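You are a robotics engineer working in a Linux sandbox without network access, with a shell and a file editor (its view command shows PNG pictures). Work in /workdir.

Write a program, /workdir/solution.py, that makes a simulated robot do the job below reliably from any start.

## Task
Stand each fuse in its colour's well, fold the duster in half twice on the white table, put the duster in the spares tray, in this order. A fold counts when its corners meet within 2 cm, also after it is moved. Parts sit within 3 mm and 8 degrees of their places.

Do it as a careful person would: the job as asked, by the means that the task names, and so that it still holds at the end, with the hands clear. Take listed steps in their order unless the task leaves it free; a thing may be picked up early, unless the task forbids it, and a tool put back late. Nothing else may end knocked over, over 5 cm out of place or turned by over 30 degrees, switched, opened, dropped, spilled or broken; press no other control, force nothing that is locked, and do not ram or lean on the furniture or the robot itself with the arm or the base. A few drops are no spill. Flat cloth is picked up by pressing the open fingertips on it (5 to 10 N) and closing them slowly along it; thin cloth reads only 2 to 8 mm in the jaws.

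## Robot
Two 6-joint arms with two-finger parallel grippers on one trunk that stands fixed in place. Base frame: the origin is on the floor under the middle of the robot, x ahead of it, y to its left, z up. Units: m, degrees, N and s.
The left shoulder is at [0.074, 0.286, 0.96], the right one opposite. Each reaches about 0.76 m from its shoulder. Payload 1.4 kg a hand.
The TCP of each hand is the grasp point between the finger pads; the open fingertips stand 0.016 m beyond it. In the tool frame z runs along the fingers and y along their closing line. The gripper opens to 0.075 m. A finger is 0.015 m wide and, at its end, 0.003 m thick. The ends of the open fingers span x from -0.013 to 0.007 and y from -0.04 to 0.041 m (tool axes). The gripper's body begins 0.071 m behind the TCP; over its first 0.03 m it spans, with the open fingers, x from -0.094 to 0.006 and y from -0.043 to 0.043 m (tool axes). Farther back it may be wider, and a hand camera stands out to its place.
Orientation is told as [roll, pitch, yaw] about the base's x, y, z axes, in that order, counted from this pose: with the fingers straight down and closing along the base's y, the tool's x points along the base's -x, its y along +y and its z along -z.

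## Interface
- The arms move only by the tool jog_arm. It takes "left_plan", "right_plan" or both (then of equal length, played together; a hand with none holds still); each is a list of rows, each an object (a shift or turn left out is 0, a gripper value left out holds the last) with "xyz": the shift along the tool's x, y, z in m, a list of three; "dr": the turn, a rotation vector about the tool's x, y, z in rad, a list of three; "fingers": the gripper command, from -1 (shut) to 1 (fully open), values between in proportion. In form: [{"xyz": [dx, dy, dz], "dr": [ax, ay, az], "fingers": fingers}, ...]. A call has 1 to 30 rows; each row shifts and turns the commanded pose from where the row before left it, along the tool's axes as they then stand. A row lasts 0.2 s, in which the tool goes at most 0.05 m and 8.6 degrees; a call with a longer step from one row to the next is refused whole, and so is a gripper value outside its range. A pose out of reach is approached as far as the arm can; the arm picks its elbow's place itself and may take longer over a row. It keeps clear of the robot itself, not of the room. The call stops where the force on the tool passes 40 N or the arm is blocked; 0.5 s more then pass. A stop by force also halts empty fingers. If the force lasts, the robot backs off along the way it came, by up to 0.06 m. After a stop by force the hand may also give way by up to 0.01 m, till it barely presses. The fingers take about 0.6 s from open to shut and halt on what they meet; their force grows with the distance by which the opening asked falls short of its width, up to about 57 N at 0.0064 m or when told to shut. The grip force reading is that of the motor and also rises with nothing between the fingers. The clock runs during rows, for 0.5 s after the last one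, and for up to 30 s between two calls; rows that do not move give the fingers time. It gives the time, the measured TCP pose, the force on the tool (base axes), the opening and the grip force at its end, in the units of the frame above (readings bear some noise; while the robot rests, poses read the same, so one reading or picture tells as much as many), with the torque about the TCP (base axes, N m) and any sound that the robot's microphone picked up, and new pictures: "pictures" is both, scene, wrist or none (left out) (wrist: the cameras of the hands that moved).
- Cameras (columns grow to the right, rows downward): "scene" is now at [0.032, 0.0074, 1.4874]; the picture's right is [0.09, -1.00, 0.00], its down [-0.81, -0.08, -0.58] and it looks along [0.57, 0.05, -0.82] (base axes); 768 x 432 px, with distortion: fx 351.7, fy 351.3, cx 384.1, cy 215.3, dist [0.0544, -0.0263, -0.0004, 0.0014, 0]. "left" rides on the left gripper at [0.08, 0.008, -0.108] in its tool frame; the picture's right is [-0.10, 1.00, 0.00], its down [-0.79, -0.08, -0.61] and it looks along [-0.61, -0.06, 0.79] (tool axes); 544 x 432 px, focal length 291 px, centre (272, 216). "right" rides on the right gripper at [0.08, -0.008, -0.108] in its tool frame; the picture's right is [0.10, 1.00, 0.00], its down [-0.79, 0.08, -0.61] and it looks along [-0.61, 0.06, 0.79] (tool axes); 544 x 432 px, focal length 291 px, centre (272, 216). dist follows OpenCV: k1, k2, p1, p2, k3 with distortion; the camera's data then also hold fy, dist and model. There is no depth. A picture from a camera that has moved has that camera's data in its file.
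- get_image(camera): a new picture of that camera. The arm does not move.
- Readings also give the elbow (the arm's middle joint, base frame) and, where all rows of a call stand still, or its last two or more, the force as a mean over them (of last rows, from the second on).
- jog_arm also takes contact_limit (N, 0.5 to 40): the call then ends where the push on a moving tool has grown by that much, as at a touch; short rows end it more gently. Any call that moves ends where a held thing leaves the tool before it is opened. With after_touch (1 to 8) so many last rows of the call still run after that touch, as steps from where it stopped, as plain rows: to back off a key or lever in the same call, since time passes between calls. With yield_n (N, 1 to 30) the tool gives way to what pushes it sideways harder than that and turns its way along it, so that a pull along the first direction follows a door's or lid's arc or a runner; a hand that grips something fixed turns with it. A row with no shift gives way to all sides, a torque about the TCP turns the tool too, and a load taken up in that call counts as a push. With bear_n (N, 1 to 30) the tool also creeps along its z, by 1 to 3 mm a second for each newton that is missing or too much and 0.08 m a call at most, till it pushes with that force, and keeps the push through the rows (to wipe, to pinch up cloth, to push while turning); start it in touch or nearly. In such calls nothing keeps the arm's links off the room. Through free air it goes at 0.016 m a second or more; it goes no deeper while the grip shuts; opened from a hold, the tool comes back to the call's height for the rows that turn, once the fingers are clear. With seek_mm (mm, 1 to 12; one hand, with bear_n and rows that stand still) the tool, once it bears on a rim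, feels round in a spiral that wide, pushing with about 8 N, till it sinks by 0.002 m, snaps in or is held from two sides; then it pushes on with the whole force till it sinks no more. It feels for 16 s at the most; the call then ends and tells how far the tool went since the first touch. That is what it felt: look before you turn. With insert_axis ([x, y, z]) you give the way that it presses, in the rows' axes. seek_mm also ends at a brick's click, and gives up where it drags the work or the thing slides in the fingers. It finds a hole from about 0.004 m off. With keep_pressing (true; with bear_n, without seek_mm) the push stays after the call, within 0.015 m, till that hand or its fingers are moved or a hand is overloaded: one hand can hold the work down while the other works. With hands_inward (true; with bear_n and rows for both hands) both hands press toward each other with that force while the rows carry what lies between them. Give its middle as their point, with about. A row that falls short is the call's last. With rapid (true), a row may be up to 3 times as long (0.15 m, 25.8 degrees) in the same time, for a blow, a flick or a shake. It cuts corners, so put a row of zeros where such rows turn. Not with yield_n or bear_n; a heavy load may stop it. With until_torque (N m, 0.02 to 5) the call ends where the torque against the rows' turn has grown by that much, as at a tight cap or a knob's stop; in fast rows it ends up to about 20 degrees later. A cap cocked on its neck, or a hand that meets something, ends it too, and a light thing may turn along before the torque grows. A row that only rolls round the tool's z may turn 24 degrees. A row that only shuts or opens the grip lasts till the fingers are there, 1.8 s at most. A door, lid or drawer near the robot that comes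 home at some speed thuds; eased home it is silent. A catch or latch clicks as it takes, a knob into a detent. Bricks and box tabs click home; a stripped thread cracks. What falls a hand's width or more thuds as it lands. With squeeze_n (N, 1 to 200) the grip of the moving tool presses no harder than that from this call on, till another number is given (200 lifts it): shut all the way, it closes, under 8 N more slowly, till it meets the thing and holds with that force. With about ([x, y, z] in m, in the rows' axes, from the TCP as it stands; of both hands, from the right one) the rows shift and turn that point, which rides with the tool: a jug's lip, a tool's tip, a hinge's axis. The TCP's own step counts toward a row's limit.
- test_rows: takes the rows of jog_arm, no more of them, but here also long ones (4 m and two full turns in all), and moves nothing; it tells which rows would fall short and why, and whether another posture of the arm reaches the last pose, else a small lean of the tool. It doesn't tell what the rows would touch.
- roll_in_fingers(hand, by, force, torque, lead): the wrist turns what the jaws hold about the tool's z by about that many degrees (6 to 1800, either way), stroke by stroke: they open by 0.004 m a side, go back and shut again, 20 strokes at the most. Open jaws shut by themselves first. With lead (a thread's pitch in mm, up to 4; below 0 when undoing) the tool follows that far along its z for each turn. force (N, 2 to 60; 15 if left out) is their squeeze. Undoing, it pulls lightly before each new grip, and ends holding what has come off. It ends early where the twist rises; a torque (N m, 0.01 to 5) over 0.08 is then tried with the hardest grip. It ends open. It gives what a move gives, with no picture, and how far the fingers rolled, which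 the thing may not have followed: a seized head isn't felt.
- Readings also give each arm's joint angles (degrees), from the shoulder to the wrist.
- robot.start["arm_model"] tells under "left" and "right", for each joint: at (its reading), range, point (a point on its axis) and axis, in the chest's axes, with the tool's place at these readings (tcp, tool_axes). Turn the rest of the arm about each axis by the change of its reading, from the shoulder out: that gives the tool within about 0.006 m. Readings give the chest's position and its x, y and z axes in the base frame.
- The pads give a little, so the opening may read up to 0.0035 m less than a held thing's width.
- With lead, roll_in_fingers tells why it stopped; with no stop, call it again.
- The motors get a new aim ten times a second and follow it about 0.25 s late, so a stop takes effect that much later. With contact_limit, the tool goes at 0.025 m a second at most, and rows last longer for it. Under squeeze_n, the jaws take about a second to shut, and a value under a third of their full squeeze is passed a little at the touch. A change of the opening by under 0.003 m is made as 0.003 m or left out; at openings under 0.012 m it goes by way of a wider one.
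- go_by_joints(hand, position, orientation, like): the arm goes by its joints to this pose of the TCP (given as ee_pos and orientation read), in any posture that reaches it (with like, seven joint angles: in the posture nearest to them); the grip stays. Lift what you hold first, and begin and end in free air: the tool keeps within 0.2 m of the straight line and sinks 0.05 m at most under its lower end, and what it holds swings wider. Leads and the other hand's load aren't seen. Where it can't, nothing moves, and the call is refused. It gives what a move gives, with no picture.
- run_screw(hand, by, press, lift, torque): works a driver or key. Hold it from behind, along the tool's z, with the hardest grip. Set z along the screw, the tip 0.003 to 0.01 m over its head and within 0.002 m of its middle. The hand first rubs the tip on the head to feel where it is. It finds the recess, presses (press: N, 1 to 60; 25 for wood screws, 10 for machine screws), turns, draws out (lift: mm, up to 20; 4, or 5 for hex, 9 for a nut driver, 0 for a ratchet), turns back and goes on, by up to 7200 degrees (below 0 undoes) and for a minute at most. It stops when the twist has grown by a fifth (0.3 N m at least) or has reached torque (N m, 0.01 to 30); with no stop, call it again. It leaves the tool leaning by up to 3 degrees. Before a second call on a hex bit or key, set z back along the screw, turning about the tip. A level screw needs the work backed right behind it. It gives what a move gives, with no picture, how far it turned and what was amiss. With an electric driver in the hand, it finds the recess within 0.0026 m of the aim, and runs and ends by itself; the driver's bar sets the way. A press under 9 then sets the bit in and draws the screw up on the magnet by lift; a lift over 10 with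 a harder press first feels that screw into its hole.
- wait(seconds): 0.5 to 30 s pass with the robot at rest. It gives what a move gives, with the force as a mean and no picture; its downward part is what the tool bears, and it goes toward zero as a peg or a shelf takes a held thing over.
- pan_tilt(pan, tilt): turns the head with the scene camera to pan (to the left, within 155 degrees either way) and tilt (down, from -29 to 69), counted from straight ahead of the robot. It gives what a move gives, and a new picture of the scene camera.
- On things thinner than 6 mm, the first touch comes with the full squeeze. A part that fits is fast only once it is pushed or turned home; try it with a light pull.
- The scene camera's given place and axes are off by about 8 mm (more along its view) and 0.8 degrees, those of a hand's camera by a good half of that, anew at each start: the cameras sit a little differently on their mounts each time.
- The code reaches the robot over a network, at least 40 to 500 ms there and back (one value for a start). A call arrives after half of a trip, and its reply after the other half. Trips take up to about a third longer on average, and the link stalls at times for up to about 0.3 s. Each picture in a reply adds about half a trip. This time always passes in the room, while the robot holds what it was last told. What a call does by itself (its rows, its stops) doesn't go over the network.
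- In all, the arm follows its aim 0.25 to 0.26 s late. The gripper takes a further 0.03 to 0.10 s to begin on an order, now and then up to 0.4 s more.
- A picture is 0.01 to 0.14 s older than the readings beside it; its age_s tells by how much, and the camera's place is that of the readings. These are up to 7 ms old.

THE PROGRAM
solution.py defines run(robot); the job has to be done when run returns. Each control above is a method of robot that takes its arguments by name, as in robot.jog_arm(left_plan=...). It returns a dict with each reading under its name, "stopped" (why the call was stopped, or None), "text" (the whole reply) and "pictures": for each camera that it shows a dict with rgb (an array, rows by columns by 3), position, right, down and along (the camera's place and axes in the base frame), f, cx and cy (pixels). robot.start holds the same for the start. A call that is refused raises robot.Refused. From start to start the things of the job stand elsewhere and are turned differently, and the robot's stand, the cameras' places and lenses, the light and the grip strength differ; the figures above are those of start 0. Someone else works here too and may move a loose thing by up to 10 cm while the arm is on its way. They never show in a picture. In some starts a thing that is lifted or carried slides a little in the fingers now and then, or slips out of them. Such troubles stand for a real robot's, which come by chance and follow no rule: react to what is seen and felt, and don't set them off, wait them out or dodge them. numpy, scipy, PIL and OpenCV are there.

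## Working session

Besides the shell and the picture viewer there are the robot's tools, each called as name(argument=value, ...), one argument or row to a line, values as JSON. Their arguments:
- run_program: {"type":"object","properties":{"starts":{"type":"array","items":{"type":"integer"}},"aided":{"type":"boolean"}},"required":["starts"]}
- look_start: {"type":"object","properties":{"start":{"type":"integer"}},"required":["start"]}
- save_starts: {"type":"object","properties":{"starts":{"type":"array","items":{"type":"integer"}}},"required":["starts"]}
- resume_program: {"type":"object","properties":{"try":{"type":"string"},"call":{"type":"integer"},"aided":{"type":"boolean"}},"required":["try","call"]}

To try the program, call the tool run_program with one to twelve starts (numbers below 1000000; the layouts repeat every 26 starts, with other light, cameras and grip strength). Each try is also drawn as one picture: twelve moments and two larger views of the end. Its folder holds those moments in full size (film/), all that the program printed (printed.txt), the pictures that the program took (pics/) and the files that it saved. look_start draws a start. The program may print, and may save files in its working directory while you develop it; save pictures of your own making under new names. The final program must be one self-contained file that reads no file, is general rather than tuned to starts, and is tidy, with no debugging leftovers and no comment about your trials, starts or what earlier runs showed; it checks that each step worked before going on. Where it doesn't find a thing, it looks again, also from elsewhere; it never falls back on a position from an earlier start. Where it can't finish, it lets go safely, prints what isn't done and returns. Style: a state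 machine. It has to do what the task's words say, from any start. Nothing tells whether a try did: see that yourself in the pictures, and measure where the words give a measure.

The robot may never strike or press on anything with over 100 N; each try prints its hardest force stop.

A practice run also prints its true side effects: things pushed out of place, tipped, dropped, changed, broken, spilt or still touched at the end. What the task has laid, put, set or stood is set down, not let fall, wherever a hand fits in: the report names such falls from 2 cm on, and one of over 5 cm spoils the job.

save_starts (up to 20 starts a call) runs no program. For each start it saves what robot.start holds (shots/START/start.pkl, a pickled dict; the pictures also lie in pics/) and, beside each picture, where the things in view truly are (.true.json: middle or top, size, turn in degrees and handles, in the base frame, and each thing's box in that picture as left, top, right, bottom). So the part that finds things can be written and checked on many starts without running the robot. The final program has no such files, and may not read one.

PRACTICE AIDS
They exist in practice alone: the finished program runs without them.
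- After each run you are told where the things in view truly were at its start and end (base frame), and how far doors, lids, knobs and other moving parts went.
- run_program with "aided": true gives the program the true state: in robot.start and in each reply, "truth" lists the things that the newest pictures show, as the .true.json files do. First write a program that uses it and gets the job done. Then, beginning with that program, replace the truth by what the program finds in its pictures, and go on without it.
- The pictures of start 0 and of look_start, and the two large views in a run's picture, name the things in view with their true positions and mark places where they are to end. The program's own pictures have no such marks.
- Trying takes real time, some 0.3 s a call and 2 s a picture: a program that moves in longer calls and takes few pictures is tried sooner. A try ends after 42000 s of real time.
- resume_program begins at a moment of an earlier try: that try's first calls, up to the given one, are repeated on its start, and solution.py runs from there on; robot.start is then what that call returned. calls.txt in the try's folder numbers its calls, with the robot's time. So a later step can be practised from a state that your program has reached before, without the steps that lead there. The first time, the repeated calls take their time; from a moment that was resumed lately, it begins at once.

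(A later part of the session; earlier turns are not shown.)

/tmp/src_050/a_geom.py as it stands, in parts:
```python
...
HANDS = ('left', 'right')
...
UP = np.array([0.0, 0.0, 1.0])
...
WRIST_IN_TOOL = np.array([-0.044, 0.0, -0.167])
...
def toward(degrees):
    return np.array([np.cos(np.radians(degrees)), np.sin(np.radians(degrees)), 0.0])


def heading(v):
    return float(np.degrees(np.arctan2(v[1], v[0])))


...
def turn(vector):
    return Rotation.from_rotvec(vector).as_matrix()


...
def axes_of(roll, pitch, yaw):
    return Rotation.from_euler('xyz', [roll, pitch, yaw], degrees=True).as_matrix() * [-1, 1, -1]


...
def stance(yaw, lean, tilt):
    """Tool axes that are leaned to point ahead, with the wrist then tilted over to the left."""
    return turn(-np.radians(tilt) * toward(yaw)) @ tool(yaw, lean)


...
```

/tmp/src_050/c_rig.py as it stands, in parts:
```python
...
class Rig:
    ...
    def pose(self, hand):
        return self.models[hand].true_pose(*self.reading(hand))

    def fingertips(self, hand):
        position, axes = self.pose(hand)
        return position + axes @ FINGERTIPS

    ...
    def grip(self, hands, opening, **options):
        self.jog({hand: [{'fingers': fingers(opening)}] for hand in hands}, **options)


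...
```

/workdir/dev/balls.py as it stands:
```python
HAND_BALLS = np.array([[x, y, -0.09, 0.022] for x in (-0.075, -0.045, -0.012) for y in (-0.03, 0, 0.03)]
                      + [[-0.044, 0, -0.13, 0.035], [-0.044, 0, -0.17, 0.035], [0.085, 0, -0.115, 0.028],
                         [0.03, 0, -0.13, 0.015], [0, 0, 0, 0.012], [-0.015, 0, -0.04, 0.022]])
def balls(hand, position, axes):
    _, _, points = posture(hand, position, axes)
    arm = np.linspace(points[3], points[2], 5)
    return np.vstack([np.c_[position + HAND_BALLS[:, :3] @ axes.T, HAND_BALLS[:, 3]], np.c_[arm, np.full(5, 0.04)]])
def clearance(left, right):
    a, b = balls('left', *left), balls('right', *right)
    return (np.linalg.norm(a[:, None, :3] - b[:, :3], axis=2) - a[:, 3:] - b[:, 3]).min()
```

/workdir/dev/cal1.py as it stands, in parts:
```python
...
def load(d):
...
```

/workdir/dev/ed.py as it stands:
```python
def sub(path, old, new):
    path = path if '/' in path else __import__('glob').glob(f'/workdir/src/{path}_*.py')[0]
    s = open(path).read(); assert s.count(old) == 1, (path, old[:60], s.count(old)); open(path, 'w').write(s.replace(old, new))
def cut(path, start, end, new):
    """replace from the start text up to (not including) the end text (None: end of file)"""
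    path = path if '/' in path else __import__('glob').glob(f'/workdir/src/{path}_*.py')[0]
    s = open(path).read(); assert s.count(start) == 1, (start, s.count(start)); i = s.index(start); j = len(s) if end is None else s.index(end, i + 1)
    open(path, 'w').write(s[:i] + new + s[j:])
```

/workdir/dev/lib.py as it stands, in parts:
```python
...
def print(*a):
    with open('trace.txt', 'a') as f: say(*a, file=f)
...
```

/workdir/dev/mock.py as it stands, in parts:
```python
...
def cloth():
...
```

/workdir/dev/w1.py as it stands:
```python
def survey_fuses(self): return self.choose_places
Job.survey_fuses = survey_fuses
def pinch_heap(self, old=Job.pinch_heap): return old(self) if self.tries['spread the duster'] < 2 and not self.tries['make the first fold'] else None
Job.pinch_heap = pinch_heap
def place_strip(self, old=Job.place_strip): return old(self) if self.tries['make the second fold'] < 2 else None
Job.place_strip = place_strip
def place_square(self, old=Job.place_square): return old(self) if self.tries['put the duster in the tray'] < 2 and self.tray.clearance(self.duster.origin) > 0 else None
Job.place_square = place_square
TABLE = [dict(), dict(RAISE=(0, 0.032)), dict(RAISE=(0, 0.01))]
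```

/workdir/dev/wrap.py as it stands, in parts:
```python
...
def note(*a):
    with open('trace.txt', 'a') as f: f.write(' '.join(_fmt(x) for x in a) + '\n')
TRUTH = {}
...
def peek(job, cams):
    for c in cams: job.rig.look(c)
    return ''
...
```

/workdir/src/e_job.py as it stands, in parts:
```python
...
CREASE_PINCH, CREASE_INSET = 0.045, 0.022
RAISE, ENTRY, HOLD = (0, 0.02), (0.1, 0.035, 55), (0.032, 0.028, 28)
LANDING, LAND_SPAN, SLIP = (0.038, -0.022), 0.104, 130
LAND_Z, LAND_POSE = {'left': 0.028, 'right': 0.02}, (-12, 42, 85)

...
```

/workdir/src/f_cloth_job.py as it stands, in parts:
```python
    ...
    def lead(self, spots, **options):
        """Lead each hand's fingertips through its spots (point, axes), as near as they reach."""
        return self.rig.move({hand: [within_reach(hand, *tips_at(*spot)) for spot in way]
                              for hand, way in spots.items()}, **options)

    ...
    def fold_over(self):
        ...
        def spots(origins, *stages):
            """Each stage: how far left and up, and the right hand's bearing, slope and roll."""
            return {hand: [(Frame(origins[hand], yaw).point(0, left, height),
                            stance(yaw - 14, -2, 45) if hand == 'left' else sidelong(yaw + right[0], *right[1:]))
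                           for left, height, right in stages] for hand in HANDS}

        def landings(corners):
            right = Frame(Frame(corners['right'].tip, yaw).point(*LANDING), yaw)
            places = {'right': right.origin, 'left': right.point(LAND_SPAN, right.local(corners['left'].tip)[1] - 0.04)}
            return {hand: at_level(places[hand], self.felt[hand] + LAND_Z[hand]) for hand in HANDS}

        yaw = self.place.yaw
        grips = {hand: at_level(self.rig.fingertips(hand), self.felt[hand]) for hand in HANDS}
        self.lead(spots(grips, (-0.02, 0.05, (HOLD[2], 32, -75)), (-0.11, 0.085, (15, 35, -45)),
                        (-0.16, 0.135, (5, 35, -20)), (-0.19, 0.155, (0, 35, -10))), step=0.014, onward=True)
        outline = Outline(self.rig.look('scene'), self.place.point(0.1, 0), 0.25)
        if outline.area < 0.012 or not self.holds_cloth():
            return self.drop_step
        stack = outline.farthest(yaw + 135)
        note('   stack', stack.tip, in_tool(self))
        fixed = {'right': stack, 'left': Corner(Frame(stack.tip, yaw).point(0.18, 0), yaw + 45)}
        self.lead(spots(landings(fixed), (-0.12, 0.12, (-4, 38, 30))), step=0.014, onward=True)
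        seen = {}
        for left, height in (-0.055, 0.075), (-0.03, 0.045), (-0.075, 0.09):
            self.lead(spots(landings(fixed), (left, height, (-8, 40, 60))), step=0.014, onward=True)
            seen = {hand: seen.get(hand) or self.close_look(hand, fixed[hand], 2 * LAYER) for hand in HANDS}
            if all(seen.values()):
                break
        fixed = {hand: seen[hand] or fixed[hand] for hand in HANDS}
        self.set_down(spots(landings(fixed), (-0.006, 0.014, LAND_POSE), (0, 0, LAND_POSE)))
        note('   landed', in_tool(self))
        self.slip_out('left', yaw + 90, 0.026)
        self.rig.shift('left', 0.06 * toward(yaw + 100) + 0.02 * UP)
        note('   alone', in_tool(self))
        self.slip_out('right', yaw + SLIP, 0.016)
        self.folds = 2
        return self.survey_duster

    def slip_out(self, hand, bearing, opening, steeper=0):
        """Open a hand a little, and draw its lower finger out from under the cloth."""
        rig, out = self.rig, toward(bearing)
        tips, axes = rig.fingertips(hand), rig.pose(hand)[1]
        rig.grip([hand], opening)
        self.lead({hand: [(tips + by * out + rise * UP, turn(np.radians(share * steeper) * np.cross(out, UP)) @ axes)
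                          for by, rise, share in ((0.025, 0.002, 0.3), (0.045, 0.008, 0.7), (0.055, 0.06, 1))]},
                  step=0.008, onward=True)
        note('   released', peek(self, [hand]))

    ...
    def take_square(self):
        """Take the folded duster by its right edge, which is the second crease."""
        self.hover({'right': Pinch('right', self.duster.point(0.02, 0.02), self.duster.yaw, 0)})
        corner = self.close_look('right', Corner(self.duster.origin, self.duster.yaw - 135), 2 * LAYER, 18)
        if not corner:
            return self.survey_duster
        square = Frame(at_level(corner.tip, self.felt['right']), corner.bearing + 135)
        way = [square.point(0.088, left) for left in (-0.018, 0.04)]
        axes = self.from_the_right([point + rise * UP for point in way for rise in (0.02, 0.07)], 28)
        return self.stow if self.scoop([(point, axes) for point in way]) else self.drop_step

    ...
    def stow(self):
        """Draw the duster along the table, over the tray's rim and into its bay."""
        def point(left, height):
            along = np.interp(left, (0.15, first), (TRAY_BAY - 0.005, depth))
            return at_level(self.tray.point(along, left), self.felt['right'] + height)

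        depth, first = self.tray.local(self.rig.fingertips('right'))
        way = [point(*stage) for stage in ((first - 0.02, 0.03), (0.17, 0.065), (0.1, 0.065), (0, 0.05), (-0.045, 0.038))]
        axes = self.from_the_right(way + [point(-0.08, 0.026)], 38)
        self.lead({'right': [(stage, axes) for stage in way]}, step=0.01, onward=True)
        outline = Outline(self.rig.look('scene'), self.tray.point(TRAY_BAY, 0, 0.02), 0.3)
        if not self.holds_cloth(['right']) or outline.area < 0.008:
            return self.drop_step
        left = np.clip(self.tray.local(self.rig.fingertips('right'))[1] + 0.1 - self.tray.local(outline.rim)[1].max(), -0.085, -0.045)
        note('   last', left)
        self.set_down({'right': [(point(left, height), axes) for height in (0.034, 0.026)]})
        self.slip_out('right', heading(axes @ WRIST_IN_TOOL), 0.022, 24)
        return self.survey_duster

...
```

View /tmp/a.png

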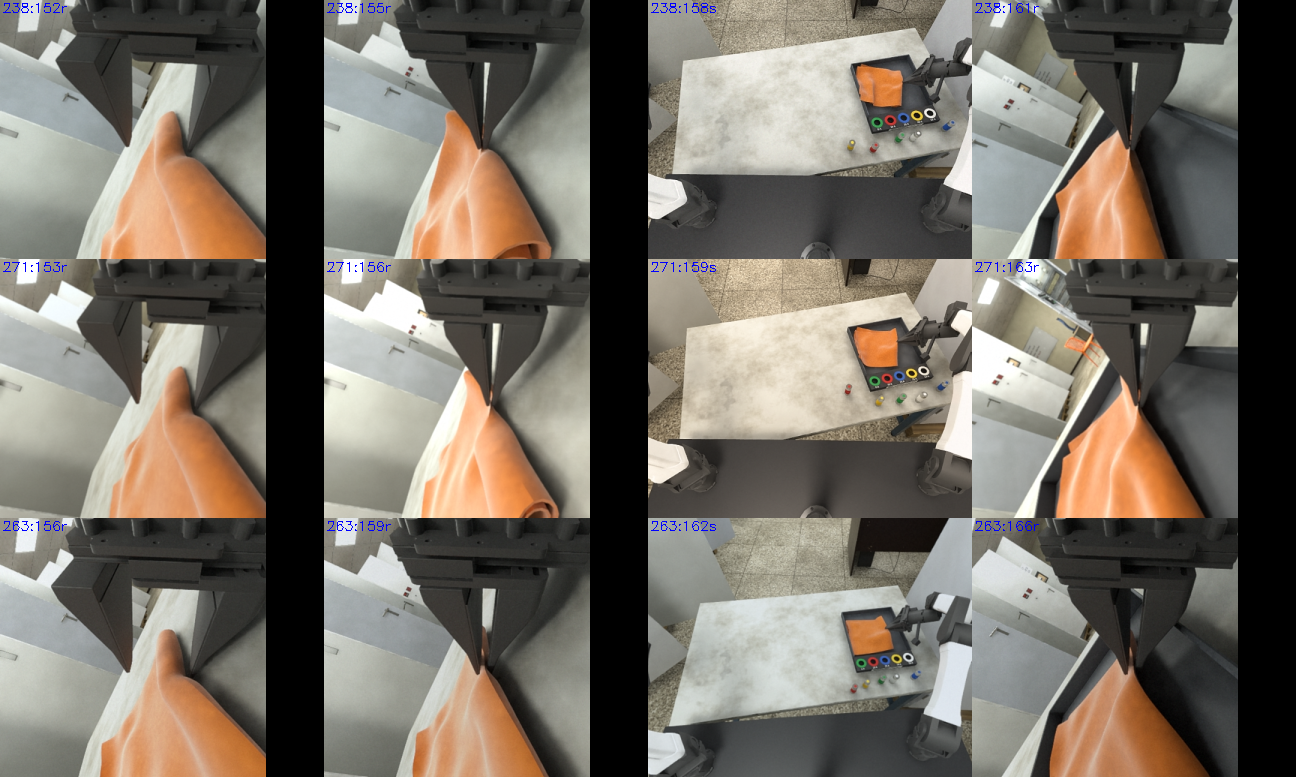

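```bash
cd /workdir && cat > dev/blk.py <<'E'
import sys,glob,pickle,re
exec(open('/workdir/src/a_geom.py').read()); exec(open('/workdir/dev/balls.py').read())
for run in sys.argv[1:]:
  for d in sorted(glob.glob(f'/workdir/runs/{int(run):03d}_*')):
    for n,(name,kw,r) in pickle.load(open(d+'/log.pkl','rb')).items():
        if 'would meet' in r['text']:
            P=[(np.array(r[h+'_ee_pos']),axes_of(*r[h+'_orientation'])) for h in HANDS]
            a,b=balls('left',*P[0]),balls('right',*P[1])
            D=(np.linalg.norm(a[:, None, :3] - b[:, :3], axis=2) - a[:, 3:] - b[:, 3])
            o=np.argsort(D.ravel())[:4]
            print(d[-3:],n,re.search(r'would meet the (\w+)',r['text'])[1],[(round(1e3*D.ravel()[k]),int(k//D.shape[1]),int(k%D.shape[1])) for k in o], 'R wrist',b[10,:3].round(3),'knuckle',b[15,:3].round(3))
E
python dev/blk.py 50 51
```

```text
219 132 robot [(174, 19, 15), (197, 18, 15), (199, 11, 0), (208, 19, 16)] R wrist [0.19  0.227 0.898] knuckle [0.185 0.2   0.964]
235 131 other [(104, 11, 0), (122, 11, 1), (127, 11, 3), (135, 19, 15)] R wrist [0.197 0.242 0.921] knuckle [0.192 0.213 0.986]
238 116 other [(45, 11, 0), (47, 11, 1), (57, 11, 2), (64, 11, 3)] R wrist [0.294 0.155 0.984] knuckle [0.276 0.116 1.041]
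263 122 other [(31, 11, 0), (38, 11, 1), (52, 11, 3), (54, 11, 2)] R wrist [0.308 0.17  0.959] knuckle [0.29  0.132 1.017]
263 135 other [(126, 11, 0), (137, 19, 15), (145, 19, 0), (147, 11, 3)] R wrist [0.204 0.238 0.917] knuckle [0.198 0.209 0.982]
269 121 other [(35, 11, 0), (37, 11, 1), (49, 11, 2), (56, 11, 3)] R wrist [0.308 0.169 0.955] knuckle [0.29  0.131 1.012]
271 116 other [(52, 11, 2), (53, 11, 1), (58, 11, 14), (62, 11, 0)] R wrist [0.314 0.133 1.005] knuckle [0.291 0.09  1.056]
271 132 robot [(147, 11, 0), (161, 19, 15), (163, 11, 3), (170, 11, 1)] R wrist [0.184 0.237 0.892] knuckle [0.179 0.209 0.957]
298 123 other [(43, 11, 0), (53, 11, 1), (58, 11, 3), (63, 11, 14)] R wrist [0.295 0.193 0.924] knuckle [0.28  0.155 0.982]
298 133 other [(98, 11, 0), (115, 11, 1), (119, 11, 3), (123, 19, 0)] R wrist [0.222 0.244 0.92 ] knuckle [0.213 0.205 0.979]
300 136 other [(89, 11, 0), (108, 11, 1), (108, 11, 3), (125, 11, 4)] R wrist [0.197 0.223 0.939] knuckle [0.193 0.199 1.005]
```

```bash
cd /workdir && cat > dev/f3.sh <<'E'
#!/bin/bash
R=$(printf %03d $1)
for d in /workdir/runs/${R}_start*; do echo -n "${d##*start} "; sed -n '/fold_over/,/^survey \[/p' $d/trace.txt | awk '/^TRUTH/{match($0,/2-3 \[[^]]*\]/); t=substr($0,RSTART+4,RLENGTH-4); if(a==1){printf "open %s ", t; a=2}} /landed/{printf "landed %s ", t} /alone/{printf "alone %s ", t; a=1} /^survey/{print "end", t}'; done
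E
chmod +x dev/f3.sh; dev/f3.sh 51;  python dev/at.py 51 'landed' -2,-1,1,2,3 5 0.6 60,0,544,432 235 269 291
```

```text
235 landed [1 -9 54] alone [-9 -2 44] open [-11 1 40] end [-17 8 8]
238 landed [-2 -8 40] alone [-13 -1 34] open [-15 1 28] end [-18 -3 1]
240 landed [-5 -18 53] alone [-10 -14 43] open [-15 -13 33] end [-16 -8 3]
263 landed [2 -6 46] alone [-9 -1 36] open [-11 1 29] end [-17 3 0]
269 landed [-7 -7 49] alone [-12 0 46] open [-20 0 30] end [-22 2 6]
271 landed [-11 -23 50] alone [-24 -11 35] open [-25 -11 36] end [-26 -3 8]
291 landed [7 -2 51] alone [7 -3 51] open [3 3 44] end [-2 14 4]
298 landed [7 5 39] alone [6 6 39] open [4 16 28] end [0 21 -3]
300 landed [22 -128 13] alone [-20 -50 43] open [-27 -47 28] end [-33 -44 2]
(777, 1450, 3)
```

View /tmp/a.png

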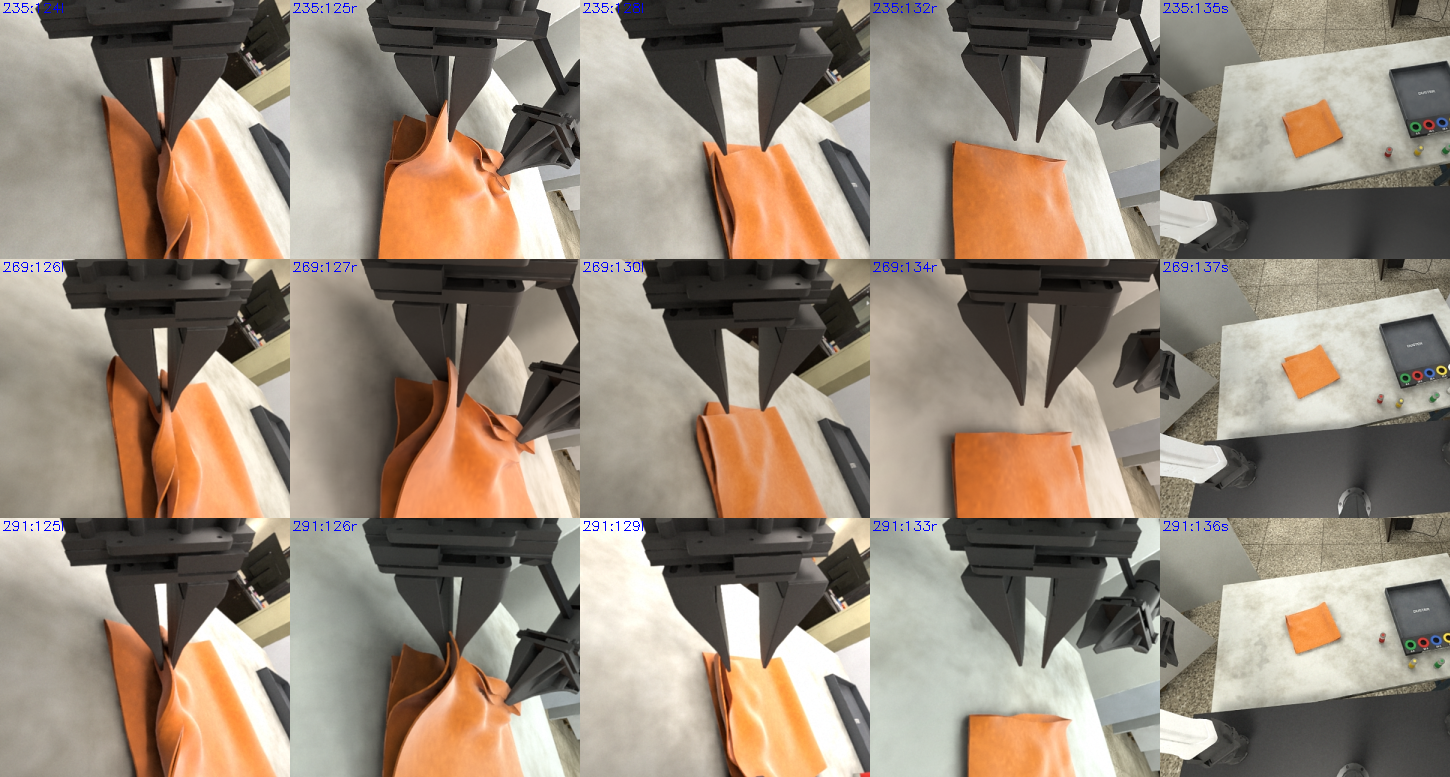

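```bash
cd /workdir/dev && cp -r ../src /tmp/src_051 && python - <<'E'
from ed import *
sub('f',"stance(yaw - 14, -2, 45)","stance(yaw - 26, 0, 50)")
sub('f',"(-0.11, 0.085, (15, 35, -45)),","(-0.145, 0.085, (15, 35, -45)),")
sub('f',"(-0.16, 0.135, (5, 35, -20)), (-0.19, 0.155, (0, 35, -10))","(-0.195, 0.135, (5, 35, -20)), (-0.225, 0.155, (0, 35, -10))")
sub('f',"0.06 * toward(yaw + 100) + 0.02 * UP","0.09 * toward(yaw + 80) + 0.03 * UP")
sub('f',"self.slip_out('right', yaw + SLIP, 0.016)","self.slip_out('right', yaw + SLIP, 0.016, np.radians(20) * UP)")
sub('f',"        self.slip_out('right', heading(axes @ WRIST_IN_TOOL), 0.022, 24)","""        back = heading(axes @ WRIST_IN_TOOL)
        self.slip_out('right', back, 0.02, np.radians(24) * toward(back - 90), 0.5)""")
cut('f',"    def slip_out(self, hand","    def place_square",'''    def slip_out(self, hand, bearing, opening, swing=np.zeros(3), climb=0.15):
        """Open a hand a little, and draw its lower finger out from under the cloth."""
        rig = self.rig
        tips, axes = rig.fingertips(hand), rig.pose(hand)[1]
        rig.grip([hand], opening)
        self.lead({hand: [(tips + by * toward(bearing) + rise * UP, turn(by / 0.055 * swing) @ axes)
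                          for by, rise in ((0.025, 0.015 * climb), (0.042, 0.045 * climb), (0.055, 0.06))]},
                  step=0.008, onward=True)
        note('   released', peek(self, [hand]))

''')
sub('f',"for rise in (0.02, 0.07)], 28)","for rise in (0.02, 0.07)], SCOOP_SLOPE)")
sub('f',"[1] + 0.1 - self.tray.local","[1] + 0.092 - self.tray.local")
sub('f',"(left, height, (-8, 40, 60))","(left, height, (-6, 38, 60))")
sub('e',"(0.038, -0.022), 0.104, 130","(0.039, -0.03), 0.104, 110\nSCOOP_SLOPE = 18")
sub('e',"(0, 0.02), (0.1, 0.035, 55), (0.032, 0.028, 28)","(0, 0.022), (0.1, 0.035, 55), (0.02, 0.032, 28)")
sub('e',"(-12, 42, 85)","(-8, 38, 85)")
s=open('w1.py').read()
s=s[:s.index('TABLE')]+"TABLE = [dict()]\n"
open('w1.py','w').write(s)
E
cd .. && python dev/build.py extra=w1 && for s in 1 12; do V=0 python dev/mock.py $s c 2>&1 | tail -3; sed -n '/place_strip/,$p' /tmp/mock/trace.txt | grep -E "^#|unreach|CLEAR|Trace|Error|by " | cut -c1-130 | awk '{k=$1 $2; if(k!=p||$1!="unreachable")printf "%s |", $0; p=k}' | tail -32; done
```

```text
1790 lines
The job is done.
time 5.685784101486206
#73 t=148 place_strip |#85 t=179 raise_end |   CLEARANCE 52 |   CLEARANCE 52 |   CLEARANCE 44 |   CLEARANCE 46 |   CLEARANCE 55 |#93 t=193 take_corners |   CLEARANCE 53 |   CLEARANCE 57 |#108 t=202 fold_over |   unreachable left [0.5072 0.2202 0.8542] [4 73 31 90 -49 24] |#127 t=229 survey_duster |   unreachable left [0.4988 0.2806 0.8709] [11 72 28 98 -48 35] |#130 t=236 place_square |#139 t=246 take_square |   by 60 |#153 t=255 stow |   by 45 |#162 t=268 survey_duster |#164 t=270 finish |The job is done.
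time 5.634415626525879
#72 t=143 place_strip |#84 t=173 raise_end |   CLEARANCE 52 |   CLEARANCE 52 |   CLEARANCE 44 |   CLEARANCE 46 |   CLEARANCE 55 |#92 t=188 take_corners |   CLEARANCE 52 |   CLEARANCE 57 |#107 t=196 fold_over |   unreachable left [0.5056 0.2201 0.8546] [4 73 32 90 -49 25] |#126 t=223 survey_duster |   unreachable left [0.4972 0.2805 0.8709] [11 72 29 97 -47 35] |#129 t=231 place_square |#138 t=241 take_square |   by 60 |#152 t=250 stow |   by 60 |#161 t=263 survey_duster |#163 t=266 finish |
```

run_program(
  starts=[313,315,316,317,318,321,323,324,326,330,331,320],
  aided=true,
)

```text
start 313: the program ran to its end; ended at 315 s after 169 calls; force stops 0; side effects: none; picture: runs/052_start313/film.png
truly, at the start (base frame, m): green spare fuse middle [0.306, -0.33, 0.769], turned -76.0 degrees; red spare fuse middle [0.301, -0.127, 0.769], turned -52.0 degrees; blue spare fuse middle [0.342, -0.467, 0.769], turned -68.0 degrees; yellow spare fuse middle [0.304, -0.233, 0.769], turned -93.0 degrees; white spare fuse middle [0.323, -0.42, 0.769], turned -92.0 degrees; duster middle [0.469, 0.184, 0.762], its own corners [[0.407, 0.269, 0.741], [0.392, 0.139, 0.768], [0.453, 0.082, 0.741], [0.573, 0.306, 0.741]], 29% lying open; white table top [0.533, -0.021, 0.74], turned -81.0 degrees; spares tray top [0.574, -0.318, 0.744], turned -81.0 degrees; spares tray middle [0.544, -0.323, 0.755], turned -81.0 degrees
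truly, at the end (base frame, m): green spare fuse middle [0.306, -0.33, 0.769], turned -76.0 degrees; red spare fuse middle [0.301, -0.127, 0.769], turned -52.0 degrees; blue spare fuse middle [0.342, -0.467, 0.769], turned -68.0 degrees; yellow spare fuse middle [0.304, -0.233, 0.769], turned -93.0 degrees; white spare fuse middle [0.323, -0.42, 0.769], turned -92.0 degrees; duster middle [0.566, -0.316, 0.749], its own corners [[0.472, -0.237, 0.747], [0.474, -0.233, 0.747], [0.471, -0.236, 0.754], [0.476, -0.236, 0.745]], 26% lying open; white table top [0.533, -0.021, 0.74], turned -81.0 degrees; spares tray top [0.574, -0.318, 0.744], turned -81.0 degrees; spares tray middle [0.544, -0.323, 0.755], turned -81.0 degrees
The job is done.

start 315: the program ran to its end; ended at 326 s after 166 calls; force stops 0; side effects: none; picture: runs/052_start315/film.png
truly, at the start (base frame, m): green spare fuse middle [0.298, -0.284, 0.769], turned -94.0 degrees; red spare fuse middle [0.269, -0.168, 0.769], turned -86.0 degrees; blue spare fuse middle [0.311, -0.423, 0.769], turned -100.0 degrees; yellow spare fuse middle [0.285, -0.218, 0.769], turned -92.0 degrees; white spare fuse middle [0.3, -0.333, 0.769], turned -75.0 degrees; duster middle [0.479, 0.199, 0.762], its own corners [[0.423, 0.288, 0.741], [0.398, 0.16, 0.768], [0.455, 0.098, 0.741], [0.592, 0.312, 0.741]], 29% lying open; white table top [0.527, -0.01, 0.74], turned -86.0 degrees; spares tray top [0.545, -0.31, 0.744], turned -86.0 degrees; spares tray middle [0.514, -0.312, 0.755], turned -86.0 degrees
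truly, at the end (base frame, m): green spare fuse middle [0.298, -0.284, 0.769], turned -94.0 degrees; red spare fuse middle [0.269, -0.168, 0.769], turned -86.0 degrees; blue spare fuse middle [0.311, -0.423, 0.769], turned -100.0 degrees; yellow spare fuse middle [0.285, -0.218, 0.769], turned -92.0 degrees; white spare fuse middle [0.3, -0.333, 0.769], turned -75.0 degrees; duster middle [0.516, -0.317, 0.75], its own corners [[0.416, -0.264, 0.767], [0.416, -0.259, 0.771], [0.415, -0.267, 0.777], [0.416, -0.269, 0.765]], 25% lying open; white table top [0.527, -0.01, 0.74], turned -86.0 degrees; spares tray top [0.545, -0.312, 0.744], turned -86.0 degrees; spares tray middle [0.514, -0.314, 0.755], turned -86.0 degrees
The job is done.

start 316: the program ran to its end; ended at 285 s after 169 calls; force stops 0; side effects: none; picture: runs/052_start316/film.png
truly, at the start (base frame, m): green spare fuse middle [0.323, -0.283, 0.769], turned -110.0 degrees; red spare fuse middle [0.284, -0.19, 0.769], turned -66.0 degrees; blue spare fuse middle [0.373, -0.461, 0.769], turned -56.0 degrees; yellow spare fuse middle [0.292, -0.111, 0.769], turned -104.0 degrees; white spare fuse middle [0.33, -0.337, 0.769], turned -80.0 degrees; duster middle [0.428, 0.215, 0.762], its own corners [[0.36, 0.296, 0.741], [0.353, 0.166, 0.768], [0.418, 0.112, 0.741], [0.524, 0.343, 0.741]], 29% lying open; white table top [0.504, 0.014, 0.74], turned -78.0 degrees; spares tray top [0.563, -0.28, 0.744], turned -78.0 degrees; spares tray middle [0.532, -0.286, 0.755], turned -78.0 degrees
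truly, at the end (base frame, m): green spare fuse middle [0.323, -0.283, 0.769], turned -110.0 degrees; red spare fuse middle [0.284, -0.19, 0.769], turned -66.0 degrees; blue spare fuse middle [0.373, -0.461, 0.769], turned -56.0 degrees; yellow spare fuse middle [0.292, -0.111, 0.769], turned -104.0 degrees; white spare fuse middle [0.33, -0.337, 0.769], turned -80.0 degrees; duster middle [0.552, -0.293, 0.749], its own corners [[0.462, -0.212, 0.747], [0.45, -0.221, 0.745], [0.448, -0.221, 0.751], [0.46, -0.214, 0.745]], 26% lying open; white table top [0.504, 0.014, 0.74], turned -78.0 degrees; spares tray top [0.563, -0.28, 0.744], turned -78.0 degrees; spares tray middle [0.532, -0.286, 0.755], turned -78.0 degrees
The job is done.

start 317: the program ran to its end; ended at 574 s after 263 calls; force stops 0; side effects: none; picture: runs/052_start317/film.png
truly, at the start (base frame, m): green spare fuse middle [0.278, -0.343, 0.769], turned -86.0 degrees; red spare fuse middle [0.401, -0.155, 0.769], turned -119.0 degrees; blue spare fuse middle [0.302, -0.462, 0.769], turned -82.0 degrees; yellow spare fuse middle [0.286, -0.249, 0.769], turned -69.0 degrees; white spare fuse middle [0.277, -0.414, 0.769], turned -82.0 degrees; duster middle [0.454, 0.16, 0.762], its own corners [[0.396, 0.248, 0.741], [0.374, 0.119, 0.768], [0.433, 0.059, 0.741], [0.563, 0.277, 0.741]], 29% lying open; white table top [0.508, -0.048, 0.74], turned -84.0 degrees; spares tray top [0.534, -0.346, 0.744], turned -84.0 degrees; spares tray middle [0.503, -0.35, 0.755], turned -84.0 degrees
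truly, at the end (base frame, m): green spare fuse middle [0.278, -0.343, 0.769], turned -86.0 degrees; red spare fuse middle [0.401, -0.155, 0.769], turned -119.0 degrees; blue spare fuse middle [0.302, -0.462, 0.769], turned -82.0 degrees; yellow spare fuse middle [0.286, -0.249, 0.769], turned -69.0 degrees; white spare fuse middle [0.277, -0.414, 0.769], turned -82.0 degrees; duster middle [0.526, -0.353, 0.749], its own corners [[0.428, -0.279, 0.747], [0.432, -0.276, 0.747], [0.427, -0.28, 0.756], [0.429, -0.281, 0.745]], 26% lying open; white table top [0.508, -0.048, 0.74], turned -84.0 degrees; spares tray top [0.534, -0.346, 0.744], turned -84.0 degrees; spares tray middle [0.503, -0.35, 0.755], turned -84.0 degrees
The job is done.

start 318: the program ran to its end; ended at 303 s after 168 calls; force stops 0; side effects: none; picture: runs/052_start318/film.png
truly, at the start (base frame, m): green spare fuse middle [0.244, -0.33, 0.769], turned -75.0 degrees; red spare fuse middle [0.279, -0.18, 0.769], turned -113.0 degrees; blue spare fuse middle [0.249, -0.452, 0.769], turned -67.0 degrees; yellow spare fuse middle [0.251, -0.22, 0.769], turned -80.0 degrees; white spare fuse middle [0.25, -0.405, 0.769], turned -85.0 degrees; duster middle [0.451, 0.155, 0.762], its own corners [[0.396, 0.244, 0.741], [0.37, 0.117, 0.768], [0.426, 0.054, 0.741], [0.565, 0.267, 0.741]], 29% lying open; white table top [0.497, -0.055, 0.74], turned -86.0 degrees; spares tray top [0.511, -0.355, 0.744], turned -86.0 degrees; spares tray middle [0.48, -0.357, 0.755], turned -86.0 degrees
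truly, at the end (base frame, m): green spare fuse middle [0.244, -0.33, 0.769], turned -75.0 degrees; red spare fuse middle [0.279, -0.18, 0.769], turned -113.0 degrees; blue spare fuse middle [0.249, -0.452, 0.769], turned -67.0 degrees; yellow spare fuse middle [0.251, -0.22, 0.769], turned -80.0 degrees; white spare fuse middle [0.25, -0.405, 0.769], turned -85.0 degrees; duster middle [0.498, -0.37, 0.749], its own corners [[0.393, -0.303, 0.756], [0.411, -0.292, 0.749], [0.396, -0.3, 0.757], [0.392, -0.305, 0.754]], 26% lying open; white table top [0.497, -0.055, 0.74], turned -86.0 degrees; spares tray top [0.511, -0.355, 0.744], turned -87.0 degrees; spares tray middle [0.48, -0.357, 0.755], turned -87.0 degrees
The job is done.

start 321: the program ran to its end; ended at 293 s after 168 calls; force stops 0; side effects: none; picture: runs/052_start321/film.png
truly, at the start (base frame, m): green spare fuse middle [0.271, -0.331, 0.769], turned -81.0 degrees; red spare fuse middle [0.283, -0.128, 0.769], turned -116.0 degrees; blue spare fuse middle [0.303, -0.453, 0.769], turned -103.0 degrees; yellow spare fuse middle [0.261, -0.198, 0.769], turned -113.0 degrees; white spare fuse middle [0.301, -0.408, 0.769], turned -74.0 degrees; duster middle [0.437, 0.182, 0.762], its own corners [[0.375, 0.267, 0.741], [0.359, 0.138, 0.768], [0.42, 0.08, 0.741], [0.541, 0.303, 0.741]], 29% lying open; white table top [0.5, -0.023, 0.74], turned -82.0 degrees; spares tray top [0.538, -0.321, 0.744], turned -82.0 degrees; spares tray middle [0.508, -0.325, 0.755], turned -82.0 degrees
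truly, at the end (base frame, m): green spare fuse middle [0.271, -0.331, 0.769], turned -81.0 degrees; red spare fuse middle [0.283, -0.128, 0.769], turned -116.0 degrees; blue spare fuse middle [0.303, -0.453, 0.769], turned -103.0 degrees; yellow spare fuse middle [0.261, -0.198, 0.769], turned -113.0 degrees; white spare fuse middle [0.301, -0.408, 0.769], turned -74.0 degrees; duster middle [0.537, -0.317, 0.748], its own corners [[0.448, -0.233, 0.75], [0.46, -0.216, 0.745], [0.456, -0.222, 0.754], [0.451, -0.232, 0.747]], 26% lying open; white table top [0.5, -0.023, 0.74], turned -82.0 degrees; spares tray top [0.538, -0.321, 0.744], turned -82.0 degrees; spares tray middle [0.508, -0.326, 0.755], turned -82.0 degrees
The job is done.

start 323: the program ran to its end; ended at 317 s after 175 calls; force stops 0; side effects: none; picture: runs/052_start323/film.png
truly, at the start (base frame, m): green spare fuse middle [0.34, -0.308, 0.769], turned -90.0 degrees; red spare fuse middle [0.375, -0.114, 0.769], turned -90.0 degrees; blue spare fuse middle [0.396, -0.472, 0.769], turned -76.0 degrees; yellow spare fuse middle [0.33, -0.229, 0.769], turned -88.0 degrees; white spare fuse middle [0.348, -0.383, 0.769], turned -77.0 degrees; duster middle [0.446, 0.207, 0.762], its own corners [[0.376, 0.285, 0.741], [0.373, 0.155, 0.768], [0.44, 0.104, 0.741], [0.538, 0.338, 0.741]], 29% lying open; white table top [0.529, 0.009, 0.74], turned -76.0 degrees; spares tray top [0.597, -0.283, 0.744], turned -76.0 degrees; spares tray middle [0.567, -0.291, 0.755], turned -76.0 degrees
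truly, at the end (base frame, m): green spare fuse middle [0.34, -0.308, 0.769], turned -90.0 degrees; red spare fuse middle [0.375, -0.114, 0.769], turned -90.0 degrees; blue spare fuse middle [0.396, -0.472, 0.769], turned -76.0 degrees; yellow spare fuse middle [0.33, -0.229, 0.769], turned -88.0 degrees; white spare fuse middle [0.348, -0.383, 0.769], turned -77.0 degrees; duster middle [0.59, -0.297, 0.749], its own corners [[0.512, -0.207, 0.747], [0.494, -0.217, 0.745], [0.49, -0.216, 0.751], [0.501, -0.214, 0.745]], 26% lying open; white table top [0.529, 0.009, 0.74], turned -76.0 degrees; spares tray top [0.597, -0.283, 0.744], turned -76.0 degrees; spares tray middle [0.567, -0.291, 0.755], turned -76.0 degrees
The job is done.

start 324: the program ran to its end; ended at 308 s after 172 calls; force stops 0; side effects: none; picture: runs/052_start324/film.png
truly, at the start (base frame, m): green spare fuse middle [0.278, -0.248, 0.769], turned -93.0 degrees; red spare fuse middle [0.289, -0.133, 0.769], turned -97.0 degrees; blue spare fuse middle [0.327, -0.425, 0.769], turned -71.0 degrees; yellow spare fuse middle [0.294, -0.201, 0.769], turned -89.0 degrees; white spare fuse middle [0.289, -0.311, 0.769], turned -88.0 degrees; duster middle [0.431, 0.251, 0.762], its own corners [[0.367, 0.334, 0.741], [0.355, 0.205, 0.768], [0.417, 0.148, 0.741], [0.533, 0.374, 0.741]], 29% lying open; white table top [0.499, 0.047, 0.74], turned -80.0 degrees; spares tray top [0.545, -0.249, 0.744], turned -80.0 degrees; spares tray middle [0.514, -0.254, 0.755], turned -80.0 degrees
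truly, at the end (base frame, m): green spare fuse middle [0.278, -0.248, 0.769], turned -93.0 degrees; red spare fuse middle [0.289, -0.133, 0.769], turned -97.0 degrees; blue spare fuse middle [0.327, -0.425, 0.769], turned -71.0 degrees; yellow spare fuse middle [0.294, -0.201, 0.769], turned -89.0 degrees; white spare fuse middle [0.289, -0.311, 0.769], turned -88.0 degrees; duster middle [0.537, -0.245, 0.749], its own corners [[0.431, -0.165, 0.75], [0.451, -0.167, 0.748], [0.433, -0.194, 0.748], [0.453, -0.152, 0.745]], 27% lying open; white table top [0.499, 0.047, 0.74], turned -80.0 degrees; spares tray top [0.545, -0.25, 0.744], turned -81.0 degrees; spares tray middle [0.514, -0.256, 0.755], turned -81.0 degrees
The job is done.

start 326: the program ran to its end; ended at 302 s after 169 calls; force stops 0; side effects: none; picture: runs/052_start326/film.png
truly, at the start (base frame, m): green spare fuse middle [0.334, -0.312, 0.769], turned -83.0 degrees; red spare fuse middle [0.346, -0.11, 0.769], turned -68.0 degrees; blue spare fuse middle [0.347, -0.473, 0.769], turned -62.0 degrees; yellow spare fuse middle [0.302, -0.183, 0.769], turned -58.0 degrees; white spare fuse middle [0.328, -0.248, 0.769], turned -64.0 degrees; duster middle [0.449, 0.201, 0.762], its own corners [[0.383, 0.283, 0.741], [0.373, 0.154, 0.768], [0.437, 0.098, 0.741], [0.548, 0.327, 0.741]], 29% lying open; white table top [0.521, -0.001, 0.74], turned -79.0 degrees; spares tray top [0.574, -0.296, 0.744], turned -79.0 degrees; spares tray middle [0.543, -0.302, 0.755], turned -79.0 degrees
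truly, at the end (base frame, m): green spare fuse middle [0.334, -0.312, 0.769], turned -83.0 degrees; red spare fuse middle [0.346, -0.11, 0.769], turned -68.0 degrees; blue spare fuse middle [0.347, -0.473, 0.769], turned -62.0 degrees; yellow spare fuse middle [0.302, -0.183, 0.769], turned -58.0 degrees; white spare fuse middle [0.328, -0.248, 0.769], turned -64.0 degrees; duster middle [0.565, -0.301, 0.749], its own corners [[0.474, -0.218, 0.75], [0.476, -0.212, 0.75], [0.474, -0.214, 0.755], [0.475, -0.216, 0.749]], 26% lying open; white table top [0.521, -0.001, 0.74], turned -79.0 degrees; spares tray top [0.574, -0.296, 0.744], turned -79.0 degrees; spares tray middle [0.543, -0.302, 0.755], turned -79.0 degrees
The job is done.

start 330: the program ran to its end; ended at 362 s after 167 calls; force stops 0; side effects: none; picture: runs/052_start330/film.png
truly, at the start (base frame, m): green spare fuse middle [0.299, -0.283, 0.769], turned -80.0 degrees; red spare fuse middle [0.252, -0.119, 0.769], turned -88.0 degrees; blue spare fuse middle [0.326, -0.393, 0.769], turned -78.0 degrees; yellow spare fuse middle [0.278, -0.201, 0.769], turned -99.0 degrees; white spare fuse middle [0.311, -0.342, 0.769], turned -83.0 degrees; duster middle [0.422, 0.238, 0.762], its own corners [[0.356, 0.319, 0.741], [0.347, 0.189, 0.768], [0.411, 0.135, 0.741], [0.52, 0.364, 0.741]], 29% lying open; white table top [0.496, 0.036, 0.74], turned -79.0 degrees; spares tray top [0.551, -0.259, 0.744], turned -79.0 degrees; spares tray middle [0.521, -0.265, 0.755], turned -79.0 degrees
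truly, at the end (base frame, m): green spare fuse middle [0.299, -0.283, 0.769], turned -80.0 degrees; red spare fuse middle [0.252, -0.119, 0.769], turned -88.0 degrees; blue spare fuse middle [0.326, -0.393, 0.769], turned -78.0 degrees; yellow spare fuse middle [0.278, -0.201, 0.769], turned -99.0 degrees; white spare fuse middle [0.311, -0.342, 0.769], turned -83.0 degrees; duster middle [0.559, -0.258, 0.749], its own corners [[0.466, -0.175, 0.748], [0.484, -0.166, 0.748], [0.471, -0.168, 0.75], [0.468, -0.178, 0.745]], 26% lying open; white table top [0.496, 0.036, 0.74], turned -79.0 degrees; spares tray top [0.551, -0.259, 0.744], turned -79.0 degrees; spares tray middle [0.521, -0.265, 0.755], turned -79.0 degrees
Not done: stand the fuses in their wells; fold the duster twice; put the duster in the tray

start 331: the program ran to its end; ended at 307 s after 171 calls; force stops 0; side effects: none; picture: runs/052_start331/film.png
truly, at the start (base frame, m): green spare fuse middle [0.291, -0.306, 0.769], turned -87.0 degrees; red spare fuse middle [0.353, -0.138, 0.769], turned -96.0 degrees; blue spare fuse middle [0.422, -0.507, 0.769], turned -84.0 degrees; yellow spare fuse middle [0.283, -0.181, 0.769], turned -100.0 degrees; white spare fuse middle [0.318, -0.396, 0.769], turned -75.0 degrees; duster middle [0.466, 0.178, 0.762], its own corners [[0.407, 0.265, 0.741], [0.388, 0.136, 0.768], [0.448, 0.077, 0.741], [0.573, 0.297, 0.741]], 29% lying open; white table top [0.525, -0.028, 0.74], turned -83.0 degrees; spares tray top [0.558, -0.326, 0.744], turned -83.0 degrees; spares tray middle [0.527, -0.33, 0.755], turned -83.0 degrees
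truly, at the end (base frame, m): green spare fuse middle [0.291, -0.306, 0.769], turned -87.0 degrees; red spare fuse middle [0.353, -0.138, 0.769], turned -96.0 degrees; blue spare fuse middle [0.422, -0.507, 0.769], turned -84.0 degrees; yellow spare fuse middle [0.283, -0.181, 0.769], turned -100.0 degrees; white spare fuse middle [0.318, -0.396, 0.769], turned -75.0 degrees; duster middle [0.582, -0.31, 0.751], its own corners [[0.535, -0.206, 0.753], [0.518, -0.227, 0.75], [0.497, -0.227, 0.759], [0.495, -0.21, 0.76]], 26% lying open; white table top [0.525, -0.028, 0.74], turned -83.0 degrees; spares tray top [0.558, -0.326, 0.744], turned -83.0 degrees; spares tray middle [0.527, -0.33, 0.755], turned -83.0 degrees
Not done: stand the fuses in their wells; fold the duster twice; put the duster in the tray

start 320: the program ran to its end; ended at 343 s after 169 calls; force stops 0; side effects: none; picture: runs/052_start320/film.png
truly, at the start (base frame, m): green spare fuse middle [0.317, -0.218, 0.769], turned -60.0 degrees; red spare fuse middle [0.285, -0.092, 0.769], turned -85.0 degrees; blue spare fuse middle [0.364, -0.336, 0.769], turned -61.0 degrees; yellow spare fuse middle [0.292, -0.139, 0.769], turned -83.0 degrees; white spare fuse middle [0.337, -0.283, 0.769], turned -91.0 degrees; duster middle [0.402, 0.316, 0.762], its own corners [[0.329, 0.391, 0.741], [0.331, 0.261, 0.768], [0.4, 0.212, 0.741], [0.488, 0.45, 0.741]], 29% lying open; white table top [0.493, 0.121, 0.74], turned -74.0 degrees; spares tray top [0.575, -0.167, 0.744], turned -74.0 degrees; spares tray middle [0.545, -0.176, 0.755], turned -74.0 degrees
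truly, at the end (base frame, m): green spare fuse middle [0.317, -0.218, 0.769], turned -60.0 degrees; red spare fuse middle [0.285, -0.092, 0.769], turned -85.0 degrees; blue spare fuse middle [0.364, -0.336, 0.769], turned -61.0 degrees; yellow spare fuse middle [0.292, -0.139, 0.769], turned -83.0 degrees; white spare fuse middle [0.337, -0.283, 0.769], turned -91.0 degrees; duster middle [0.566, -0.176, 0.749], its own corners [[0.464, -0.108, 0.746], [0.465, -0.106, 0.747], [0.464, -0.108, 0.757], [0.464, -0.112, 0.745]], 26% lying open; white table top [0.493, 0.121, 0.74], turned -74.0 degrees; spares tray top [0.575, -0.168, 0.744], turned -74.0 degrees; spares tray middle [0.545, -0.176, 0.755], turned -74.0 degrees
The job is done.
```

```bash
cd /workdir && python dev/sum.py 52; dev/f3.sh 52; python dev/blk.py 52
```

```text
313 heap 2.4/4.8 flat 1.7/2 STRIP 192x386 L(-5,2,12) R(1,12,9) 7 2.6 !#130 
      SQ 193x194 0(-7,3,1) 1(-4,11,2) 2(-6,11,12) top21 =17 2.6 
      SQ 188x197 0(-4,0,2) 1(-1,3,2) 2(-5,1,9) top36 =10
315 heap 3.3/2.6 flat 1.9/1.9 STRIP 186x382 L(5,7,5) R(2,14,7) 7.4 2.6 !#129 
      SQ 194x187 0(1,8,0) 1(2,11,1) 2(1,11,4) top28 =12 5.9 
      SQ 176x195 0(1,5,2) 1(3,9,6) 2(0,2,12) top37 =12
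316 heap 2.4/2.5 flat 1.9/1.8 STRIP 191x385 L(7,5,14) R(1,8,10) 7.3 2.4 !#130 
      SQ 194x194 0(2,5,7) 1(-4,-18,2) 2(-6,-13,2) top26 =24 6.2 
      SQ 194x197 0(2,1,2) 1(-11,-5,0) 2(-13,-4,6) top43 =17
317 heap 2.7/2.3 flat 1.9/1.5 STRIP 185x370 L(5,-5,25) R(10,8,8) 6.3 2.5 !#226 
      SQ 190x185 0(1,2,2) 1(6,8,2) 2(1,8,12) top27 =14 5.7 
      SQ 191x194 0(0,2,2) 1(4,4,2) 2(-2,1,11) top46 =11
318 heap 2.4/2.1 flat 1.8/1.4 STRIP 190x375 L(18,-21,30) R(13,5,8) 9.5 2.4 !#131 
      SQ 209x188 0(-2,1,4) 1(16,19,-4) 2(6,14,3) top22 =25 3.8 
      SQ 200x193 0(1,2,2) 1(22,8,-5) 2(5,4,3) top27 =24
320 heap 2.3/2.3 flat 1.9/1.5 STRIP 188x378 L(6,4,11) R(6,9,9) 7.2 2.7 !#129 
      SQ 192x189 0(2,7,3) 1(2,2,5) 2(4,5,15) top21 =16 5.7 
      SQ 188x193 0(1,4,1) 1(2,6,2) 2(1,4,12) top34 =13
321 heap 2.6/2.3 flat 1.8/1.8 STRIP 192x384 L(-6,2,7) R(7,4,11) 6.5 2.6 !#131 
      SQ 195x194 0(-3,1,1) 1(0,15,-2) 2(-4,17,-1) top25 =17 1.8 
      SQ 195x197 0(-3,0,3) 1(12,13,-2) 2(7,8,7) top29 =21
323 heap 2.3/2.3 flat 1.7/1.7 STRIP 190x389 L(-24,27,0) R(4,12,11) 7 2.6 !#135 
      SQ 194x193 0(-35,25,0) 1(-44,-8,0) 2(-51,-3,5) top35 =51 4.1 
      SQ 196x197 0(12,4,2) 1(-7,-1,0) 2(-11,1,6) top41 =24
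324 heap 2.7/3.2 flat 1.8/1.8 STRIP 186x373 L(2,-6,18) R(2,8,10) 3.6 2.3 !#133 
      SQ 202x190 0(-21,-18,9) 1(-5,-16,3) 2(-12,-18,6) top30 =29 1.8 
      SQ 194x207 0(-25,-7,5) 1(-6,-14,3) 2(-30,-35,3) top30 =47
326 heap 2/2.4 flat 1.7/1.4 STRIP 188x376 L(0,-7,15) R(12,7,9) 6.1 2.6 !#130 
      SQ 192x192 0(-2,-4,1) 1(0,7,0) 2(-1,5,8) top23 =11 3.7 
      SQ 187x196 0(-1,-2,1) 1(2,3,1) 2(0,2,6) top36 =6
330 heap 2.4/1.9 flat 1.8/1.3 STRIP 191x382 L(-2,0,10) R(12,6,8) 5.8 2.5 !#129 
      SQ 202x190 0(-4,1,2) 1(9,0,3) 2(-5,2,3) top27 =14 2.9 
      SQ 202x196 0(-1,3,3) 1(18,8,3) 2(5,9,5) top33 =20
331 heap 2.7/2.4 flat 1.9/1.4 STRIP 191x376 L(4,6,16) R(19,4,9) 6.2 2.4 !#133 
      SQ 197x187 0(35,8,1) 1(23,-6,5) 2(2,-4,16) top37 =38 1.9 
      SQ 202x200 0(40,-6,-7) 1(18,-22,-10) 2(-2,-17,-1) top35 =44
313 landed [5 -4 51] alone [8 -2 51] open [6 0 50] end [-6 11 12]
315 landed [14 -4 47] alone [19 5 47] open [11 7 43] end [1 11 4]
316 landed [5 -18 50] alone [5 -21 49] open [-1 -15 42] end [-6 -13 2]
317 landed [8 -7 52] alone [9 -9 52] open [8 -1 45] end [1 8 12]
318 landed [14 2 38] alone [20 13 38] open [14 8 36] end [6 14 3]
320 landed [10 -5 48] alone [10 -5 48] open [11 0 44] end [4 5 15]
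321 landed [2 -1 42] alone [1 7 40] open [-1 14 33] end [-4 17 -1]
323 landed [-20 5 56] alone [-38 1 54] open [-43 1 45] end [-51 -3 5]
324 landed [3 -25 52] alone [4 -25 52] open [-8 -23 27] end [-12 -18 6]
326 landed [12 -27 36] alone [7 -19 34] open [8 0 33] end [-1 5 8]
330 landed [9 -10 50] alone [9 -10 50] open [5 -2 42] end [-5 2 3]
331 landed [9 -12 44] alone [9 -12 44] open [5 -11 41] end [2 -4 16]
```

```bash
cd /workdir && python dev/at.py 52 'place_strip' 1,2 6 0.9 100,40,444,330 318 323 324 331 330 317 316 313 321
```

```text
(783, 1860, 3)
```

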